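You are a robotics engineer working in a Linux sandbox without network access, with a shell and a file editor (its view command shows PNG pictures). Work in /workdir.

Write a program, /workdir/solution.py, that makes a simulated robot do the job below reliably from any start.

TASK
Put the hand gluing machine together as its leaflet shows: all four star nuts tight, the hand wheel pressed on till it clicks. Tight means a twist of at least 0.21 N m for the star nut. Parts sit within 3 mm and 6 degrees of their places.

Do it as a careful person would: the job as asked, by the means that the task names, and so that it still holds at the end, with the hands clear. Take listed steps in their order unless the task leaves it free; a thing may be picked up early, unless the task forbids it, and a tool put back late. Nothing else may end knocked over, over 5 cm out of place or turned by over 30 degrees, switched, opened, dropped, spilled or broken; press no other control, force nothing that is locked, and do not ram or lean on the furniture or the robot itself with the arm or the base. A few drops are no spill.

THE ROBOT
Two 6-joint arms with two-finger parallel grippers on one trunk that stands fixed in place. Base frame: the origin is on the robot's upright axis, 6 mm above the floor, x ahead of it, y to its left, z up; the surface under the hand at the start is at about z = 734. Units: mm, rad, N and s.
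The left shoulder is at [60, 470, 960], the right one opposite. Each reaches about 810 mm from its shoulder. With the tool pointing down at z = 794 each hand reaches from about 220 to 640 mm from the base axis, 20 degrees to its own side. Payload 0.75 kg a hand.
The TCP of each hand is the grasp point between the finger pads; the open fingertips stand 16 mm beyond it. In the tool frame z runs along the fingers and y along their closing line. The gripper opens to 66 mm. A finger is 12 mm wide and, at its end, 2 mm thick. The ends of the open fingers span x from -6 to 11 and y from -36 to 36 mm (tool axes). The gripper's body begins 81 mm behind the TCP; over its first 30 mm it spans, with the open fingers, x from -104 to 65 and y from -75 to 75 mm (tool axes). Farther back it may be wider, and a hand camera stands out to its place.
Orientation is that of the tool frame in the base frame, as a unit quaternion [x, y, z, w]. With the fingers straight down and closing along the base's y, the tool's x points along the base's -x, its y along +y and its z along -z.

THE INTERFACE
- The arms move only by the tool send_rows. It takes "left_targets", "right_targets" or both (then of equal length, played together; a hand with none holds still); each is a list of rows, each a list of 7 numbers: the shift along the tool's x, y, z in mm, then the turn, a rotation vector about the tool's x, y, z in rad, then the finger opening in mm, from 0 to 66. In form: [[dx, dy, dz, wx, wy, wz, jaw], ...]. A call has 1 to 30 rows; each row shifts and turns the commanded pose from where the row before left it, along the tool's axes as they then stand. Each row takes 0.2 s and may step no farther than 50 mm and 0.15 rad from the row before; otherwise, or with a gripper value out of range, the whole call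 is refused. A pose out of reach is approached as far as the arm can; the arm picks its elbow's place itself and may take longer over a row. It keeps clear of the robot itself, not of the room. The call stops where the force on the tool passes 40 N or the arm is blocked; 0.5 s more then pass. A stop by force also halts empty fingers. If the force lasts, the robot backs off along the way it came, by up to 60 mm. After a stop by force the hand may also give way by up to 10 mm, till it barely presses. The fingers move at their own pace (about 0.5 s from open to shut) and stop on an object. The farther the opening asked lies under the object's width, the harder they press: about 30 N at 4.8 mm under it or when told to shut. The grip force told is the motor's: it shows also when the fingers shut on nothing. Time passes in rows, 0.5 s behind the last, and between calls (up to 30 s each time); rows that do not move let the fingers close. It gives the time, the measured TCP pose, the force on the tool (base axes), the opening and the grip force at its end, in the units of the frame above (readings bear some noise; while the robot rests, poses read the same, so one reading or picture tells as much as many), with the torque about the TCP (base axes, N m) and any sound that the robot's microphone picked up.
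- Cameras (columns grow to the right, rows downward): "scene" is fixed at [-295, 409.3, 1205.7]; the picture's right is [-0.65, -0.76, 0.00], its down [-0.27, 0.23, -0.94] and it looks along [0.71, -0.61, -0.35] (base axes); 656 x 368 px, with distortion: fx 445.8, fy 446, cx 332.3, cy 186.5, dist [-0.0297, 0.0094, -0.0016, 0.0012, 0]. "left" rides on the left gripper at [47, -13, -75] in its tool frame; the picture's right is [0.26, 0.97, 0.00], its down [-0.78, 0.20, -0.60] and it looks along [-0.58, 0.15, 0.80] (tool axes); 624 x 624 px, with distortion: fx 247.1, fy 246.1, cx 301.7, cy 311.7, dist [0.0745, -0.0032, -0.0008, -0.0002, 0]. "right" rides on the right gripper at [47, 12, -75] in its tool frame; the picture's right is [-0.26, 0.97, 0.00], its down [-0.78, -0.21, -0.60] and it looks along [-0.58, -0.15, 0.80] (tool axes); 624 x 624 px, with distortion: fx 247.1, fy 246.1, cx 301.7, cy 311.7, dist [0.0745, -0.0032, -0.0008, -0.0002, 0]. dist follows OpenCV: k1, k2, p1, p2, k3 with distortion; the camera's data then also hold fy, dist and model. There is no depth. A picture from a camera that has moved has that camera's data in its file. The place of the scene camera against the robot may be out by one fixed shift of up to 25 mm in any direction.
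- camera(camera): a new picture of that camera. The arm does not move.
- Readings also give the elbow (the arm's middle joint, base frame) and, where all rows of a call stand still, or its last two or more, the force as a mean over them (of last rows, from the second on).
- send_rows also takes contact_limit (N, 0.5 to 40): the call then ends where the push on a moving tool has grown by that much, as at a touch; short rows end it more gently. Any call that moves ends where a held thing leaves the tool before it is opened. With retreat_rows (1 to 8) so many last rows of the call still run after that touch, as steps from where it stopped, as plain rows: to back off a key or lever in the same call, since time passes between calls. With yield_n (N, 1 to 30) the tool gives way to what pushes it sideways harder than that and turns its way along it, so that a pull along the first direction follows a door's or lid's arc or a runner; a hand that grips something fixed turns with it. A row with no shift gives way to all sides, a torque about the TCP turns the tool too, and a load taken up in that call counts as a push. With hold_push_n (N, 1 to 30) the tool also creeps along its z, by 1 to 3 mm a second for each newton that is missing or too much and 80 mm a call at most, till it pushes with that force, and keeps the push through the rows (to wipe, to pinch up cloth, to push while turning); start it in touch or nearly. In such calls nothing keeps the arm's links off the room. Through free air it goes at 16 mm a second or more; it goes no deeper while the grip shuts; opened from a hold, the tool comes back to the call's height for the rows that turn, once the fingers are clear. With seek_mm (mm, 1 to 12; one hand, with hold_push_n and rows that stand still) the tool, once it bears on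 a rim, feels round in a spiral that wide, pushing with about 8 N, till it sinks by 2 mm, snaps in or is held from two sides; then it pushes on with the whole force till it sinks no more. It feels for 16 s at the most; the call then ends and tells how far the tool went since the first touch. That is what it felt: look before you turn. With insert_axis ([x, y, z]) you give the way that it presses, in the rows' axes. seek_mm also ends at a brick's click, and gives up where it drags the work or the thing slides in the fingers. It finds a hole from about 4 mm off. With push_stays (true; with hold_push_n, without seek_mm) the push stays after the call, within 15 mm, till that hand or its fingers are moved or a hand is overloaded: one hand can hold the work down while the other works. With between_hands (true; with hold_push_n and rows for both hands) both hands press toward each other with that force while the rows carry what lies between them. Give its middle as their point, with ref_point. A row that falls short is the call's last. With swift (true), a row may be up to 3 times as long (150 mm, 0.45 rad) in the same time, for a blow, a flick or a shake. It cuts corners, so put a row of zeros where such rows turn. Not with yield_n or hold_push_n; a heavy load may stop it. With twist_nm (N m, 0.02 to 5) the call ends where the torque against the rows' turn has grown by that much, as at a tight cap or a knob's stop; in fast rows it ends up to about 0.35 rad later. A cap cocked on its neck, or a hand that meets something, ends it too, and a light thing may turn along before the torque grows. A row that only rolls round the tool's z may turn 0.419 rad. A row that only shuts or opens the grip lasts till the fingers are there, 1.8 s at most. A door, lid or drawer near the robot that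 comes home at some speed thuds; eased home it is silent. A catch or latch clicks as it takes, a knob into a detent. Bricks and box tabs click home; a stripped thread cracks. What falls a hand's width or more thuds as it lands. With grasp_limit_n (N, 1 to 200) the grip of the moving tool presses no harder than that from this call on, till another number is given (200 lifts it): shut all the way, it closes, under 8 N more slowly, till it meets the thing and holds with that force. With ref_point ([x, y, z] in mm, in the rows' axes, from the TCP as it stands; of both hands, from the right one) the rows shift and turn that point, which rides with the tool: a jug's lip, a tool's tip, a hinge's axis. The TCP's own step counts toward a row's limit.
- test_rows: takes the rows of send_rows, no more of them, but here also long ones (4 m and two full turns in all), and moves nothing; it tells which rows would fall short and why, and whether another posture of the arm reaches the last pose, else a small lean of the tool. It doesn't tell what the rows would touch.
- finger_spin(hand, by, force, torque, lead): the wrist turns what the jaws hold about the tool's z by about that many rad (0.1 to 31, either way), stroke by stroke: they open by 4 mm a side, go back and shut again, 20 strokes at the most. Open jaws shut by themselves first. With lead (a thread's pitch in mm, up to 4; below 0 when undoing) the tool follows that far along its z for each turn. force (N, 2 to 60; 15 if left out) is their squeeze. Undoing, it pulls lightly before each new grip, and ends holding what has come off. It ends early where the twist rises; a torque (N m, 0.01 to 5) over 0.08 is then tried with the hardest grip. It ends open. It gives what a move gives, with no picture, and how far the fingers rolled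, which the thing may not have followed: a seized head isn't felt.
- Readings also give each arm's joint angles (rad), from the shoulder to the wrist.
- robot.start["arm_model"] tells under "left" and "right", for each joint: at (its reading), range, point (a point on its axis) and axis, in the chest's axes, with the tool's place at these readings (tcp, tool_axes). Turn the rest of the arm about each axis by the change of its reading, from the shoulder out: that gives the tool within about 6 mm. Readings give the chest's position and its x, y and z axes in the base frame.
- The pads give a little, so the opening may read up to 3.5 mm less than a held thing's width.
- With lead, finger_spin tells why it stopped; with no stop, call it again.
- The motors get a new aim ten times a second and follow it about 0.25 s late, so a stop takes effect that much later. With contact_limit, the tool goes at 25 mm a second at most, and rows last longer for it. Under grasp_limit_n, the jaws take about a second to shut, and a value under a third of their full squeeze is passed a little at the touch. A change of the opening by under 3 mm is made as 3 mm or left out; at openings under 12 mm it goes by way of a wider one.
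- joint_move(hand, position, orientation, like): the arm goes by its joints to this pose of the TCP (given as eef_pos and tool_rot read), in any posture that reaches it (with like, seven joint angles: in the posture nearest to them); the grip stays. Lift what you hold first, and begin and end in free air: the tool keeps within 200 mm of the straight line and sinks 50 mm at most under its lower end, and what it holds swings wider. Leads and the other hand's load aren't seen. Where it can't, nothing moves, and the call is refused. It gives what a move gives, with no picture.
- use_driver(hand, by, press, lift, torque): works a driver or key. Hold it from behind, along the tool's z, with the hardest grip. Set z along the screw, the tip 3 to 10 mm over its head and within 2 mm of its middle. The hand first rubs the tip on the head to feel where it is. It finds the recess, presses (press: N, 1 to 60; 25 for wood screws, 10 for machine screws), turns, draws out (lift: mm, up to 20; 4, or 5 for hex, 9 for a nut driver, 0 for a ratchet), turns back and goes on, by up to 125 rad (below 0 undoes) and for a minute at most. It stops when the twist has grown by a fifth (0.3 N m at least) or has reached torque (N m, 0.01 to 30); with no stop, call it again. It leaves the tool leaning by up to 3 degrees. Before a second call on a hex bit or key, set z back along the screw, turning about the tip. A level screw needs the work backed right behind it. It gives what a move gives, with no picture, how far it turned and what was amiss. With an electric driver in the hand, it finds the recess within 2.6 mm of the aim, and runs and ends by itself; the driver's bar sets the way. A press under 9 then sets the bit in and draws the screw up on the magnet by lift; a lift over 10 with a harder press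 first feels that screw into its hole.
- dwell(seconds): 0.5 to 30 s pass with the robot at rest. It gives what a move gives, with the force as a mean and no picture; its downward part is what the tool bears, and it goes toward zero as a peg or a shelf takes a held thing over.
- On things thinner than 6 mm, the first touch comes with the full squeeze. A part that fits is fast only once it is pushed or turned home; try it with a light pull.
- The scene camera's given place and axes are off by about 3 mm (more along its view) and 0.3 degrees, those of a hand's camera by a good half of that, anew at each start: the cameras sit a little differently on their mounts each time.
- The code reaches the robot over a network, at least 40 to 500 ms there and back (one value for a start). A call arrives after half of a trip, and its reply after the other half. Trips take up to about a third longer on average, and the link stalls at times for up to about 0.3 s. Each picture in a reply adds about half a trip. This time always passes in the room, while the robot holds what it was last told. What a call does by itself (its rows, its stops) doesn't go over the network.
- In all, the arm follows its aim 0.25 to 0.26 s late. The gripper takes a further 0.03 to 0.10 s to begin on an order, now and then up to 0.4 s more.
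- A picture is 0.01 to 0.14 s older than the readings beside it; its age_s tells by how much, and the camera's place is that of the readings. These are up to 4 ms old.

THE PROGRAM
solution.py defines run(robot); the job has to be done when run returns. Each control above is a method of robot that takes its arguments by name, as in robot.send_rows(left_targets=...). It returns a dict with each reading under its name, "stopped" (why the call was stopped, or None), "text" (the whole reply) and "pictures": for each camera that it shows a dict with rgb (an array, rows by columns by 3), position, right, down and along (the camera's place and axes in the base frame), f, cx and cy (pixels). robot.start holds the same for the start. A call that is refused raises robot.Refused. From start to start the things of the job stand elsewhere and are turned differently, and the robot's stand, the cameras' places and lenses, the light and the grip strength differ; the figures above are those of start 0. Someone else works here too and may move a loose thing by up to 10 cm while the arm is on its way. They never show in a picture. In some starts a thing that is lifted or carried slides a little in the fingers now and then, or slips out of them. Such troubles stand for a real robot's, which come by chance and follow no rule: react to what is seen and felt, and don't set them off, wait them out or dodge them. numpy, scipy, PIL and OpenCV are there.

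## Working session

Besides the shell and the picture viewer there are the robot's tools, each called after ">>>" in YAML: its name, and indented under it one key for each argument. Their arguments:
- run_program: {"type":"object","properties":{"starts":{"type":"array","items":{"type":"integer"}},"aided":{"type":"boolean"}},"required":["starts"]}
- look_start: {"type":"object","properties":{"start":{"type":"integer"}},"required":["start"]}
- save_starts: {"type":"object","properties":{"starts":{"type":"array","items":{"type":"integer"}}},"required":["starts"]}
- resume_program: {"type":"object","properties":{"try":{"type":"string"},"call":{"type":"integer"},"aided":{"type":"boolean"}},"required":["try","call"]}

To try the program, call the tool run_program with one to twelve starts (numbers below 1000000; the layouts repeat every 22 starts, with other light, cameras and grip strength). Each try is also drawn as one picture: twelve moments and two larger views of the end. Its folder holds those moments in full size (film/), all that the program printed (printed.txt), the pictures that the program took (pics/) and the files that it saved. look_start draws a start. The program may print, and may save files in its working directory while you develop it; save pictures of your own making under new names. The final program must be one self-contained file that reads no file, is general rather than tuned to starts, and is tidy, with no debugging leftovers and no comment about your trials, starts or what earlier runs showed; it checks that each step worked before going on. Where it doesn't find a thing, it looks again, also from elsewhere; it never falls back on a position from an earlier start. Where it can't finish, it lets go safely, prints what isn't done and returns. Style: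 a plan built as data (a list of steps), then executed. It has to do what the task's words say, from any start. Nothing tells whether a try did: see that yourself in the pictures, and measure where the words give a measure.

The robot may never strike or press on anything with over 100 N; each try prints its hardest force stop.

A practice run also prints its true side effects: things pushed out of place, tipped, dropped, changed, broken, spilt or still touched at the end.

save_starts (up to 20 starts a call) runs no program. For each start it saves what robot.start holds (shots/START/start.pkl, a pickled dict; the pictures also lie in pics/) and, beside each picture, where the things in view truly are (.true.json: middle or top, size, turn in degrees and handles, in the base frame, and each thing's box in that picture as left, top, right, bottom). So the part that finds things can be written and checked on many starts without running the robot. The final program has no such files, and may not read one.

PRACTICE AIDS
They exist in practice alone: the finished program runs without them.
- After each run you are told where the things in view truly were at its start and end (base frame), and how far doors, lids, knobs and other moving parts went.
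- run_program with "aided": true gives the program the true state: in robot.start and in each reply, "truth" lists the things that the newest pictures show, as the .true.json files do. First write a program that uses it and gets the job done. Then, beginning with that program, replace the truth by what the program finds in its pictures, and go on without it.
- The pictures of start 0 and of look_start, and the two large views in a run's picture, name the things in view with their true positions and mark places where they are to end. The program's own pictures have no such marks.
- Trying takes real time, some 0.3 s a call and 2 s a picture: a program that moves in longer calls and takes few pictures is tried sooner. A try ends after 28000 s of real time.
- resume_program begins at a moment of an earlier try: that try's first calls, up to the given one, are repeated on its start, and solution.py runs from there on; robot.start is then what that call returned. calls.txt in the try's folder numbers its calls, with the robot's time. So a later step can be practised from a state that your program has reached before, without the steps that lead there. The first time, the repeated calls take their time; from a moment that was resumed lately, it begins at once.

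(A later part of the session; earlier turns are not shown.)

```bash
            self.follow(self.paced(across, 38), rest=1)
            if len(down) > 1:
                self.follow(self.paced(down, 22), rest=1)

    def measure(self, thing, pictures):
        """Refines the pose of a loose part."""
        shape = thing.kind.shape
        slack = np.array([6, 6, 2, 0.01, 0.01, 0.15])
        place, score = fit(shape, thing.pose, pictures, slack, screens=self.bench.screens(thing), reach=4)
        log("   measure", thing.kind.name, mm(difference(place, thing.pose)), "%.2f" % score)  #DEV
        show("measure", pictures[-1], [(shape, place)], score)  #DEV
        if score < thing.kind.proof:
            raise Lost(thing, "is not where it was")
        thing.pose = place

    def measure_load(self, picture, rough=False):
        """Refines the pose of the part in the fingers, and searches more widely if it seems to have slid."""
        shape, axes, screens = self.load.kind.shape, picture.tool @ pose(PADS), self.bench.screens()
        prior = picture.tool @ self.held
        place, score = fit(shape, prior, [picture], np.array([2, 0.7, 2, 0.015, 0.06, 0.015]), axes, screens)
        if rough or score < self.hold_score - 0.1:
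            slack = np.array([5, 2, 4, 0.4, 0.3, 0.6] if rough else [7, 0.7, 7, 0.02, 0.4, 0.02])
            changes = slack * np.random.default_rng(0).uniform(-1, 1, (60 if rough else 25, 6))
            guesses = (axes @ pose(change[:3], change[3:]) @ inv(axes) @ prior for change in changes)
            other = max((fit(shape, guess, [picture], slack, axes, screens, 5, prior) for guess in guesses), key=SCORE)
            log("   WIDE %.2f %.2f" % (score, other[1]))  #DEV
            if other[1] > score + 0.03:
                place, score = fit(shape, other[0], [picture], slack, axes, screens, prior=prior)
        log("   in hand", mm(difference(inv(picture.tool) @ place, self.held)), "%.2f" % score)  #DEV
        show("inhand", picture, [(shape, place)], score)  #DEV
        self.held, self.hold_score = inv(picture.tool) @ place, score

    def sighted_frame(self, picture, frame, point):
        """The machine's frame as this arm sees it from near a point of it."""
        screens = self.bench.screens()[1:] + ([(self.load.kind.shape, picture.tool @ self.held)] if self.load else [])
        slack = np.array([3, 3, 3, 0.005, 0.005, 0.005])
        place, score = fit(FRAME, frame, [picture], slack, frame @ pose(point), screens)
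        log("   frame", mm(difference(inv(frame) @ place @ pose(point), pose(point))), "%.2f" % score)  #DEV
        show("frame", picture, [(FRAME, place)] + screens[-1:], score)  #DEV
        return place if score > 0.3 else frame

    def pick(self, move):
        """Closes in on a part under the camera's eye, pinches it and lifts it clear."""
        thing, grasp, width = move.thing, move.grasp.tools, move.grasp.widths
        thing.pose = move.origin
        tool = thing.pose @ grasp
        roomy = self.bench.terrain(thing).clearance(tool[None], hand_points(width + 18))[0] >= 5
        self.opening = min(width + (18 if roomy else PICK_SPARE), OPEN)
        rim = apply(thing.pose, thing.kind.shape.corners)[:, 2].max() - apply(tool, hand_points(self.opening))[:, 2].min()
        above = (min(rim, 25) + 4) * Z
        self.travel(shifted(tool, above + 20 * Z))
        pictures = [self.picture()]
        self.measure(thing, pictures)
        self.line(shifted(thing.pose @ grasp, above))
        self.measure(thing, pictures + [self.picture()])
        tool = thing.pose @ grasp
        self.settle(shifted(tool, above), PADS, (1.5, 1.5, 3))
        self.line(tool, 10)
        self.settle(tool, PADS, (1, 1, 1.2), 3)
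        slip = difference(inv(tool) @ self.tool, np.eye(4))
        self.shut(thing.kind.grip)
        log("   gripped", self.width, width, mm(slip))  #DEV
        if not (self.width > 4 if move.grasp.rough else max(width - 4.5, 1) < self.width < width + 3):
            raise Lost(thing, "was missed by the fingers")
        self.bench.things.remove(thing)
        self.load, self.hold_score = thing, 0.75
        self.held = inv(grasp @ pose(slip[:3] * [1, 0, 1], slip[3:] * Y))
        if move.grasp.rough:
            self.held = shifted(self.held, -Y * apply(self.held, thing.kind.shape.middle) * (thing.kind is not BAR))
        self.line(shifted(self.tool, 35 * Z), 10)
        self.measure_load(self.picture(), move.grasp.rough)

    def let_go(self, place, spare, height):
        """Leaves the held part at a pose, and lifts the hand."""
        self.load.pose = place
        self.bench.things.append(self.load)
        self.load = None
        self.open(self.width + spare)
        self.follow(self.paced([self.angles, raised(self.chain, self.angles, height, leaning=True)], 12))

    def back_off(self):
        """After trouble, frees the hand and lifts it; returns the part that it has dropped, if any."""
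        dropped = self.load if self.width < 1 or "left the tool" in (self.reply["stopped"] or "") else None
        if dropped:
            dropped.pose = self.tool @ self.held
            self.send([], 3)
            self.load, dropped = (None, dropped) if self.width < 1 else (self.load, None)
        if not self.load and not self.opening:
            self.open(self.width + PICK_SPARE)
        self.follow(self.paced([self.angles, raised(self.chain, self.angles, 30, leaning=True)], 10))
        return dropped

    def advance(self, target, way, speed=5):
        """Moves the held part to a pose against `way`; returns by how much something keeps it back."""
        self.line(target @ inv(self.held), speed, free=False)
        lag = self.miss()[:3] @ way
        if lag < 2:
            self.learn()
        return lag

    def set_down(self, move):
        """Sets the held part down on the bench."""
        thing = self.load
        self.travel(shifted(move.target, 35 * Z) @ inv(self.held))
        self.measure_load(self.picture())
        above = shifted(move.target, 6 * Z) @ inv(self.held)
        self.line(above)
        self.settle(above, self.held[:3, 3], (2, 2, 2))
        for depth in (1, 4, 7):
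            if self.advance(shifted(move.target, -depth * Z), Z) > 1.5:
                break
        self.let_go(shifted(move.target, difference(self.tool @ self.held, move.target)[:3] * [1, 1, 0]), PICK_SPARE + 3, 45)
        self.measure(thing, [self.picture()])

    def line_up(self, move):
        """Brings the held part just before the mouth of its seat; returns its pose there as seen from this arm."""
        frame, step = self.bench.frame, move.step
        seat, way, aside = inv(frame) @ move.target, np.array(step.way), step.aside * X
        self.travel(frame @ shifted(seat, step.start * way + aside) @ inv(self.held))
        for stops in ([step.start * way + aside, (step.entry + 12) * way + aside, (step.entry + 4) * way], []):
            picture = self.picture()
            self.measure_load(picture)
            frame = self.sighted_frame(picture, frame, step.seat + step.entry * way)
            slid = norm(apply(self.held @ move.grasp.tools, HAND_CORNERS) - HAND_CORNERS).max() > 9
            last = shifted(move.target, move.drop * Z)[None]
            if slid and holds(self.chain, self.bench.terrain(), last, self.hold(), RELEASE_SPARE, Z).min() > move.cost + 4:
                raise Trouble(f"the {step.kind.name} has slid too far in the fingers")
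            for stop in stops:
                self.line(frame @ shifted(seat, stop) @ inv(self.held), 12)
        return frame @ seat

    def hold(self):
        """The present hold on the part, as the only one of a set of grasps."""
        return Grasps(inv(self.held)[None], np.array([self.width]), np.zeros(1))

    def height(self, target, way=Z):
        return (apply(self.tool, self.held[:3, 3]) - target[:3, 3]) @ way

    def insert(self, target, way, entry, end):
        """Feeds the held part in till it is `end` short of the target, feeling round for the way where it sticks."""
        poised = shifted(target, np.clip(self.height(target, way), entry + 2, entry + 5) * way)
        self.settle(poised @ inv(self.held), self.held[:3, 3], 0.6 + 1.4 * abs(way))
        across = np.linalg.svd(way[None])[2][1:]
        nudges = iter([radius * np.array([np.cos(2.4 * n), np.sin(2.4 * n)]) @ across for n, radius in enumerate(np.linspace(1.5, 4, 9))])
        nudge, stride = np.zeros(3), 8
        while nudge is not None and self.height(target, way) > end + 1.2:
            aim = max(self.height(target, way) - stride, end - 2.5)
            lag = self.advance(shifted(target, aim * way + nudge), way, stride / 2)
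            log("    insert", "aim %.1f at %.1f" % (aim, self.height(target, way)), mm(difference(inv(target) @ self.tool @ self.held, np.eye(4))))  #DEV
            stride = 16 if lag < 2 else 7
            if lag > 3.5:
                nudge = next(nudges, None) if self.height(target, way) > end + 2.2 else None
        if self.height(target, way) > end + 4:
            raise Trouble(f"the {self.load.kind.name} stuck on its way in")

    def lower(self, move):
        """Lowers the held part into its seat and lets go."""
        target = self.line_up(move)
        self.insert(target, Z, move.step.entry, move.drop)
        if move.step.play < 2:
            self.settle(shifted(target, (move.drop + 1) * Z) @ inv(self.held), self.held[:3, 3], (1.5, 0.7, 1.5), 3)
        self.let_go(move.target, move.grasp.widths - self.width + RELEASE_SPARE, 30)

    def screw(self, move):
        """Sets the held nut on its stud, runs it down stroke by stroke and tightens it."""
        def posture(angle, sunk):
            return self.chain.inverse(shifted(target, (THREAD - sunk) * Z) @ pose(turn=-angle * Z) @ inv(self.held))[0]

        def stroke(first, last, sunk, sinking=0.0):
            shares = np.linspace(0, 1, int(abs(last - first) / 0.28) + 2)[1:]
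            return [posture(first + share * (last - first), min(sunk + share * sinking, THREAD + 1.5)) for share in shares]

        target = self.line_up(move)
        self.insert(target, Z, move.step.entry, THREAD)
        first, last = self.sweep(posture)
        angle = done = 0.0
        while done < 2 * THREAD / LEAD:
            before = self.tool @ self.held
            try:
                self.follow(stroke(angle, last, LEAD * done + 2, LEAD * (last - angle)), free=False, twist_nm=0.15)
                turn = last - angle
            except Stopped:
                turn = wrap(-heading((inv(before) @ self.tool @ self.held)[:3, 0]) - 2.9) + 2.9
                if self.tighten(target):
                    return self.let_go(move.target, 13, 30)
            angle, done = angle + turn, done + max(turn, 0.3)
            sunk = min(LEAD * done, THREAD - 0.5)
            log("   turn done %.1f h %.1f" % (done, self.height(target)), self.reply[self.name + "_wrist_torque"], self.width)  #DEV
            self.follow([self.angles], free=False)
            self.open(42)
            self.follow(stroke(angle, first, sunk))
            self.settle(self.chain.forward(posture(first, sunk)), self.held[:3, 3], (1.6, 1.6, 2.5), 3)
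            self.shut(15 if LEAD * done < THREAD else FULL_GRIP)
            angle = first
        self.let_go(move.target, 13, 30)
        raise Lost(move.thing, "did not come tight")

    def sweep(self, posture):
        """The angles between which the hand can turn a nut, with room left at the end to tighten it."""
        angles = np.arange(-26, 27) * NOTCH / 2
        q = np.array([posture(angle, THREAD - 2) for angle in angles])
        fine = np.isfinite(ease(self.chain, self.chain.forward(q), self.bench.table)[1])
        fine &= self.bench.terrain().arm_clearance(self.chain, q, hand_points(42)) > 0
        joined = fine[1:] & fine[:-1] & (abs(np.diff(q, axis=0)).max(1) < 0.8)
        back, forth = np.cumprod(joined[25::-1]).sum(), np.cumprod(joined[26:]).sum()
        log("   sweep", back, forth)  #DEV
        if back // 2 * 2 + forth < 3:
            raise Trouble("the hand cannot turn the nut")
        return -(back // 2) * NOTCH, (forth - 1) * NOTCH / 2

    def tighten(self, target):
        """Twists the held nut on in small steps with the full grip; returns whether it came tight."""
        self.shut()
        tool, axis, twists = self.tool, pose(target[:3, 3]), [0.0]
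        for angle in 0.035 * np.arange(1, 16):
            self.follow([self.chain.inverse(axis @ pose(turn=-angle * Z) @ inv(axis) @ tool)[0]], free=False)
            twists.append(self.reply[self.name + "_wrist_torque"][2])
            log("   tighten %.2f twist %.2f lag %.0f h %.1f" % (angle, twists[-1], self.miss()[5] * 1e3, self.height(target)))  #DEV
            if min(twists[-2:]) > TIGHT or (angle > 0.15 and max(twists) < 0.2) or self.angles[5] * self.chain.sign > 2.99:
                break
        self.follow([self.angles], free=False)
        return min(twists[-2:]) > TIGHT

    def press(self, move):
        """Slides the held wheel onto the shaft and pushes harder and harder till it clicks."""
        target, way = self.line_up(move), self.bench.frame[:3, :3] @ move.step.way
        self.sounds = ""
        self.insert(target, way, move.step.entry, 1)
        for depth in range(8, 50, 3):
            if "snap" in self.sounds or "click" in self.sounds:
                self.follow([self.angles], free=False)
                return self.let_go(move.target, OPEN, 35)
            try:
                self.line(shifted(target, -depth * way) @ inv(self.held), 20, free=False)
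            except Stopped:
                pass
            log("   press", depth, "h %.1f" % self.height(target, way), self.reply[self.name + "_force"], self.sounds)  #DEV
        self.line(shifted(target, move.step.start * way) @ inv(self.held), 10)
        raise Trouble("the hand wheel did not click")
E
python - <<'E'
from sub import *
cut('i_job','    def call(self',None,'''    def call(self, chain):
        """The arm that is to work next, once the other one is out of its way."""
        for other in self.workers.values():
            if other.chain is not chain and norm(difference(other.tool, parked(other.chain))[:3]) > 30:
                self.worker = other
                other.travel(parked(other.chain))
        self.worker = self.workers[chain]
        return self.worker

    def look_at(self, point, count, but=None):
        """So many pictures of a point from different sides, by the arm that is better placed."""
        _, chain, tools = min((viewpoints(self.bench, chain, point, count, self.rng, but) for chain in self.workers),
                              key=operator.itemgetter(0))
        worker, pictures = self.call(chain), []
        for tool in tools:
            worker.travel(tool)
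            if worker.opening < OPEN:
                worker.open(OPEN)
            pictures.append(worker.picture())
        return pictures

    def search(self, thing):
        """Looks for a part round where it was last seen, then all over the bench."""
        spots = grid((300, -600), (600, 301), 225.0, self.bench.table + 20).reshape(-1, 3)
        for spot in [np.r_[thing.middle[:2], self.bench.table + 20], *sorted(spots, key=lambda s: norm(s - thing.middle))]:
            if self.bench.find_again(thing, self.look_at(spot, 5), spot):
                return
        raise Trouble(f"the {thing.kind.name} was not found")

    def needs(self, thing):
        """For each arm, the costs of fitting a part in the next step that takes its kind."""
        step = next(step for step in self.steps if step.kind is thing.kind)
        return {chain: seat_costs(chain, self.bench.terrain(thing), self.bench.frame, step) for chain in self.workers}

    def picks(self, thing):
        """The ways of picking a part up; those like one that has failed cost more."""
        ways = picks_of(self.workers, self.bench.terrain(thing), thing)
        for picks, move in itertools.product(ways, self.failed):
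            if move.chain is picks.chain and move.thing is thing:
                picks.costs += 1.5 * likeness(thing.kind.turns[:, None] @ picks.grasps.tools, move.grasp.tools).max(0)
        return ways

    def staged(self, ways, avoid=None):
        needs = {chain: costs.min((0, 1)) for chain, costs in self.needs(ways[0].thing).items()}
        return staging(self.bench, ways, needs, self.rng, avoid)

    def clearing(self, tool, width, thing):
        """The best move that takes a loose part other than this one from where the hand is to be."""
        hand = hand_shape(min(width + PICK_SPARE, OPEN))
        others = [other for other in self.bench.loose() if other is not thing
                  and hand.distance(apply(inv(tool) @ other.pose, other.kind.shape.cloud)).min() < 4]
        return min((self.staged(self.picks(other), tool[:3, 3]) for other in others), key=COST, default=NO_MOVE)

    def fetching(self, ways):
        """The best move that brings a part to a handier place, or first takes a neighbour out of its way."""
        thing, cost = ways[0].thing, min(map(COST, ways))
        if cost > AWKWARD:
            best = min(picks_of(self.workers, self.bench.bare_terrain(PLAN[:-len(self.steps)]), thing), key=COST)
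            if best.cost + 3 < cost:
                origin, grasp = np.unravel_index(best.costs.argmin(), best.costs.shape)
                move = self.clearing(best.origins[origin] @ best.grasps.tools[grasp], best.grasps.widths[grasp], thing)
                if move.cost < cost + 8:
                    return move
        return self.staged(ways)

    def shut_in(self):
        """The loose parts that would be much harder to get at when their turn has come."""
        def cost(steps):
            return min(map(COST, picks_of(self.workers, self.bench.bare_terrain(steps), thing)))

        for thing in self.bench.loose():
            later = cost(PLAN[:max(n for n, step in enumerate(PLAN) if step.kind is thing.kind)])
            if later > AWKWARD and later > cost(PLAN[:-len(self.steps)]) + 1:
                yield thing

    def choose(self, step):
        """The best next move for a step: one that fits its part, or one that prepares for that."""
        bench = self.bench
        for thing in self.shut_in() if step.shuts_in else ():
            if np.isfinite((move := self.fetching(self.picks(thing))).cost):
                return move
        things = list(filter(bench.on_machine, bench.loose(step.kind))) or bench.loose(step.kind)
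        ways = sorted((self.picks(thing) for thing in things), key=lambda ways: min(map(COST, ways)))
        seats = self.needs(ways[0][0].thing)
        targets = np.array([bench.frame @ pose(step.seat) @ step.kind.turns] * len(step.drops))
        move, drop = min((picks.best_move(seats[picks.chain], targets) for picks in itertools.chain(*ways)
                          if not picks.grasps.rough), key=lambda pair: pair[0].cost)
        move.drop, move.step = step.drops[drop], step
        detour = 2 if step.kind.rolls == 1 else 6
        least = min(map(COST, ways[0])) + min(costs.min() for costs in seats.values())
        if move.cost >= min(least + detour + 1, 2 * AWKWARD):
            other = self.fetching(ways[0])
            if other.cost + detour < move.cost:
                return other
        return move

    def put_away(self, worker):
        """The best move that sets down what an arm holds, as it holds it."""
        thing = worker.load
        thing.pose = worker.tool @ worker.held
        move = self.staged([Picks(worker.chain, thing, worker.hold(), thing.pose[None], np.zeros((1, 1)))])
        if not np.isfinite(move.cost):
            raise Trouble(f"there is no place to set the {thing.kind.name} down")
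        return move

    def check_seat(self, move):
        """Makes sure by pictures, if need be from several sides, that a part sits in its seat."""
        bench, thing, step, pictures = self.bench, move.thing, move.step, []
        shape, slack = thing.kind.shape, np.array([3, 3, 5, 0.05, 0.05, 0.05])
        slack[4:] /= [thing.kind.rolls ** 2, 1]
        for look in (lambda: [self.worker.picture()], lambda: self.look_at(thing.middle, 3, thing)):
            for picture in look():
                picture.place(bench.frame @ inv(self.worker.sighted_frame(picture, bench.frame, step.seat)))
                pictures.append(picture)
            heights = np.arange(0, step.entry + 8, 4) if len(pictures) > 1 else [0]
            place, score = max((fit(shape, shifted(move.target, height * bench.frame[:3, :3] @ step.way), pictures, slack,
                                    move.target, bench.screens(thing)) for height in heights), key=SCORE)
            error = difference(inv(move.target) @ place, np.eye(4))
            error[4:] *= [thing.kind.rolls == 1, thing.kind.folds < 3]
            log("   SEAT", thing.kind.name, mm(error), "%.2f" % score)  #DEV
            show("seat", pictures[-1], [(shape, place)], score)  #DEV
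            if score > thing.kind.proof and (abs(error[:3]) < [2.6, step.play, 2.6]).all() and norm(error[3:]) < 5 * DEG:
                thing.fitted = True
                return
        if score < thing.kind.proof:
            raise Lost(thing, "is not in its seat")
        thing.pose = place
        raise Trouble(f"the {thing.kind.name} does not sit right")

    def make(self, move):
        """Carries a move out, and checks its result."""
        if not np.isfinite(move.cost):
            raise Trouble("no way was found to move the part")
        worker = self.call(move.chain)
        log("MOVE", move.thing.kind.name, move.step and move.step.where, worker.name, "cost %.1f" % move.cost, "drop", move.drop, "rough" * move.grasp.rough, mm(difference(move.grasp.tools, pose(turn=pointing_down(0)))), "t", worker.reply["t"])  #DEV
        self.failed.append(move)
        worker.pick(move)
        if move.step:
            getattr(worker, move.step.action)(move)
            self.check_seat(move)
        else:
            worker.set_down(self.put_away(worker) if move.grasp.rough else move)
        self.failed.pop()

    def recover(self, trouble):
        """Gets back to empty hands and known parts."""
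        lost = self.worker.back_off() or getattr(trouble, "thing", None)
        if self.worker.load:
            self.worker.measure_load(self.worker.picture(), rough=True)
            self.worker.set_down(self.put_away(self.worker))
        if lost:
            self.bench.things = [thing for thing in self.bench.things if thing is not lost]
            self.search(lost)

    def carry_out(self, step):
        """Makes moves till the step's part sits in its seat."""
        self.failed, trouble, troubles = [], None, 0
        for _ in range(30):
            try:
                if trouble:
                    self.recover(trouble)
                    trouble = None
                if not self.bench.loose(step.kind):
                    self.search(Thing(step.kind, self.bench.frame))
                snap(step)  #DEV
                move = self.choose(step)
                self.make(move)
                if move.step:
                    return
            except Trouble as new:
                print(f"{step.kind.name} {step.where}: {new}")
                log("TROUBLE", new)  #DEV
                trouble, troubles = new, troubles + 1
                if troubles > 7:
                    break
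        raise Trouble("too many tries")

    def clear_away(self):
        """Lets go of anything that is still held, and takes both hands away from the work."""
        for worker in sorted(self.workers.values(), key=lambda worker: worker is not self.worker):
            for _ in range(3):
                try:
                    if worker.load:
                        worker.set_down(self.put_away(worker))
                    worker.travel(parked(worker.chain))
                    break
                except Trouble:
                    worker.back_off()


def run(robot):
    job = Job(robot)
    HOOK[0] = job  #DEV
    try:
        job.prepare()
        while job.steps:
            job.carry_out(job.steps[0])
            job.steps.pop(0)
    except (Trouble, robot.Refused) as trouble:
        print("Stopping:", trouble)
    if job.bench:
        job.clear_away()
    for step in job.steps:
        print(f"Not done: {step.kind.name} {step.where}")
    if not job.steps:
        print("The machine is put together.")
HOOK = [None, None]  #DEV
def snap(step): HOOK[1] and HOOK[1](step)  #DEV
''')
sub('i_job','''        self.bench = None
''','''        self.bench = None
        self.steps = list(PLAN)     # those still to be done
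        self.worker = None          # the arm that moved last
        self.failed = []            # the moves of this step that went wrong
''')
sub('i_job','class Job:\n','class Job:\n    """Chooses and makes the moves that the steps need, with whichever arm is better placed."""\n\n')
sub('g_plan','def parked(','''def viewpoints(bench, chain, point, count, rng, but=None):
    """Tool poses in free air from which an arm's camera sees a point from different sides, with their cost."""
    axes = np.array([pointing_down(*angles) for angles in rng.uniform(-1, 1, (1500, 3)) * [np.pi, 0.9, 0.9]])
    eyes = point - rng.uniform(170, 380, (len(axes), 1)) * (axes @ unit(chain.camera[:3, 2] + 0.6 * Z))
    tools = np.array([pose(eye - turn @ chain.camera[:3, 3], turn) for eye, turn in zip(eyes, axes)])
    q, cost = ease(chain, tools, bench.table + 65)
    for shape, place in bench.screens(but):
        cost += 30 * shape.hides(apply(inv(place), point), apply(inv(place), eyes))
    fine = np.isfinite(cost)
    if fine.any():
        fine[fine] = bench.terrain().arm_clearance(chain, q[fine], hand_points(OPEN), 10) >= 20
    cost, chosen, total = np.where(fine, 0.3 * cost + norm(eyes - point) / 60, np.inf), [], 20 * count
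    while len(chosen) < count and np.isfinite(cost.min()):
        chosen.append(cost.argmin())
        total += min(cost.min() - 20, 0)
        cost += 6 * np.exp(-4 * norm(unit(eyes - point) - unit(eyes[chosen[-1]] - point)) ** 2)
    return total, chain, tools[sorted(chosen, key=lambda n: q[n, 5])]


def parked(''')
E
cat > t16.py <<'E'
# dry run of the planner on cached benches
from bench import *
from i_job import *
import i_job
for s in eval(sys.argv[1]):
    ch,P,B=bench(s);t0=time.time();out=[];J=Job.__new__(Job);J.workers={c:h for h,c in ch.items()};J.bench=B;J.rng=np.random.default_rng(0);J.failed=[]
    Q={c:c.inverse(parked(c))[0] for c in ch.values()};tr=0
    for i,st in enumerate(PLAN):
        J.steps=PLAN[i:]
        if not B.loose(st.kind):continue
        nm=lambda k:k.name.split()[-1][:3];o=nm(st.kind)+':'
        for _ in range(8):
            m=J.choose(st);fin=m.step;k=m.thing.kind
            if not np.isfinite(m.cost):o+='X';break
            o+=('('+nm(k)+')')*(k is not st.kind)+'%.0f%s'%(m.cost,J.workers[m.chain][0])+('v%d'%m.drop if m.drop and k not in(BLOCK,PAD) else '')+'~'*m.grasp.rough;g=m.grasp.tools;w=m.grasp.widths;c=m.chain;t=time.time()
            if m.grasp.rough and len(sys.argv)>2:print('   rough',nm(k),'w',w,'hc %.1f'%m.grasp.handicaps,'line',g[:3,1],'z',g[:3,2],'mid',apply(inv(g),k.shape.middle),'room',B.terrain(m.thing).arm_clearance(c,c.inverse((m.origin@g)[None])[0],hand_points(min(w+11,66))))
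            try:
                pts=hand_points(min(w+14,69));q=c.inverse(shifted(m.origin@g,40*Z))[0];route(c,B.terrain(),Q[c],q,pts)
                pts=np.vstack([hand_points(w+3),apply(inv(g),thinned(k.shape.cloud,8))]);q2=c.inverse(shifted(m.target@g,B.frame[:3,:3]@(np.array(st.way)*st.start+st.aside*X) if fin else 35*Z))[0];route(c,B.terrain(m.thing),q,q2,pts);Q[c]=q2
            except Trouble:
                o+='!route';f=sys.exc_info()[2].tb_next.tb_frame.f_locals
                if len(sys.argv)>2:print(k.name,f['start'],f['goal'],[[int(x[1]) for x in f['ladder'](f[k])] for k in('start','goal')],[f['margin'](f[k][None]) for k in('start','goal')],folded(c,np.array([f['start'],f['goal']])))
            tr+=time.time()-t;m.thing.pose=m.target
            if fin:m.thing.fitted=True;break
            o+='>'
        if m.cost>4.5 or '>' in o or '!' in o:out.append(o)
    print(s,'%.0fs(%.0f)'%(time.time()-t0,tr),' '.join(out),flush=True)
E
OMP_NUM_THREADS=1 python -c "
from bench import *
for k in KINDS:print(k.name,[(r[2,:3],round(r[2,3])) for r in k.rests])
" | sed 's/array//g'
(OMP_NUM_THREADS=1 timeout 560 python t16.py "(1,4,6,3)" v > /tmp/o1 2>&1 &  OMP_NUM_THREADS=1 timeout 560 python t16.py "(13,15,21,16)" v > /tmp/o2 2>&1; wait); cat /tmp/o1 /tmp/o2 | cut -c1-300
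```

```text
trough [(([0., 0., 1.]), 0), (([1., 0., 0.]), 30), (([ 0.,  1., -0.]), 70), (([-0., -0., -1.]), 36)]
stripper comb [(([0., 0., 1.]), 0), (([-1. ,  0. , -0.2]), 23), (([ 0.3,  0. , -1. ]), 14)]
rubber roller [(([-1. ,  0. ,  0.1]), 20)]
feed plate [(([0., 0., 1.]), 0), (([1., 0., 0.]), 23), (([-0., -0., -1.]), 18)]
steel roller [(([-1. ,  0. ,  0.1]), 20)]
bridge bar [(([0., 0., 1.]), 0), (([ 0., -1., -0.]), 11), (([-0., -0., -1.]), 10)]
rubber spring [(([0., 0., 1.]), 0), (([-1. ,  0.1, -0. ]), 9), (([-0., -0., -1.]), 15)]
bearing block [(([0., 0., 1.]), 0), (([1., 0., 0.]), 18), (([ 0.,  1., -0.]), 11), (([-0., -0., -1.]), 41)]
hand wheel [(([-0.7,  0. ,  0.7]), 27), (([ 0., -1., -0.]), 15), (([ 0.,  1., -0.]), 7)]
pressure pad [(([0., 0., 1.]), 0), (([1., 0., 0.]), 18), (([ 0.,  1., -0.]), 11), (([ 0. , -0.7, -0.7]), 20), (([ 0.5,  0. , -0.8]), 24), (([-0., -0., -1.]), 27)]
star nut [(([0., 0., 1.]), 0), (([0.8, 0. , 0.7]), 6), (([-0.9, -0.4,  0. ]), 14), (([ 0.,  0., -1.]), 18)]
   rough spr w 42.0 hc 11.4 line [-0.8 -0.4  0.4] z [ 0.1 -0.7 -0.7] mid [  0.6 -10.6  15.7] room [2.]
1 25s(8) blo:4l>3r rol:8rv6 blo:4l>1r pad:4l>3r spr:20l~>2r bar:2l>2r nut:7l nut:5l com:41r>40r>40r>40r>40l>40l>40l>40l>
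   rough blo w 27.0 hc 5.1 line [-0.2  1.  -0. ] z [ 0.7  0.1 -0.7] mid [ 9.5 -0.7 16.8] room [13.]
   rough spr w 60.0 hc 7.6 line [-0.4  0.9  0. ] z [ 0.2  0.1 -1. ] mid [ 4.3 20.  13.4] room [5.]
4 20s(6) blo:3l>2r blo:6r blo:4l>1r blo:10r~>1r spr:13r~>1r bar:3l>2r bar:5l>2r nut:2l>1r
   rough pad w 9.0 hc 6.0 line [1. 0. 0.] z [ 0.  -0.2 -1. ] mid [ 6.8 -0.  23.2] room [5.]
6 19s(6) blo:3l>2r blo:4l>2r blo:4l>2r blo:4l>1r pad:6l pad:13r~>3r spr:5l spr:2l>1r bar:3l>2r nut:5r
   rough pad w 42.0 hc 6.3 line [ 0.9 -0.3  0. ] z [-0.2 -0.6 -0.7] mid [ 9.   0.6 17.6] room [5.]
3 20s(6) blo:5l blo:5l>2r blo:4l>1r pad:4l>3r pad:12r~>3r spr:3l>2r spr:4l>1r bar:3l>2r bar:3l>2r nut:6r
   rough pad w 30.0 hc 7.5 line [-0.1  1.   0. ] z [ 0.5  0.  -0.9] mid [  9.4 -10.   22.2] room [1.]
   rough nut w 30.0 hc 6.9 line [-0.4  0.9 -0. ] z [-0.6 -0.3 -0.7] mid [-0.7 -0.3 17.2] room [3.]
13 27s(7) blo:2l>2r rol:6rv6 blo:6l blo:3l>1r pad:25r~>3r spr:2l>1r bar:6l>2r nut:6l nut:5r nut:13l~>1r com:41r>40r>40r>40r>40r>40r>40r>40r> pla:5l
   rough blo w 30.0 hc 5.5 line [ 0.2 -1.  -0. ] z [ 0.7  0.2 -0.7] mid [-1.5  1.  16.8] room [20.]
   rough pad w 60.0 hc 6.7 line [1.  0.2 0. ] z [ 0.  -0.1 -1. ] mid [ 4.1 10.  12.5] room [5.]
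15 17s(5) blo:6r blo:10r~>1r pad:5r>3r pad:11r~>3r bar:4l>2r bar:4l>2r
21 14s(4) rol:5r bar:7l>2r bar:X
   rough bar w 36.0 hc 8.5 line [-0.5 -0.9  0. ] z [ 0.4 -0.2 -0.9] mid [ 2.7 -1.9 14.5] room [20.]
16 16s(5) tro:10r>3r blo:5r spr:3l>1r bar:5r bar:13l~>2r
```

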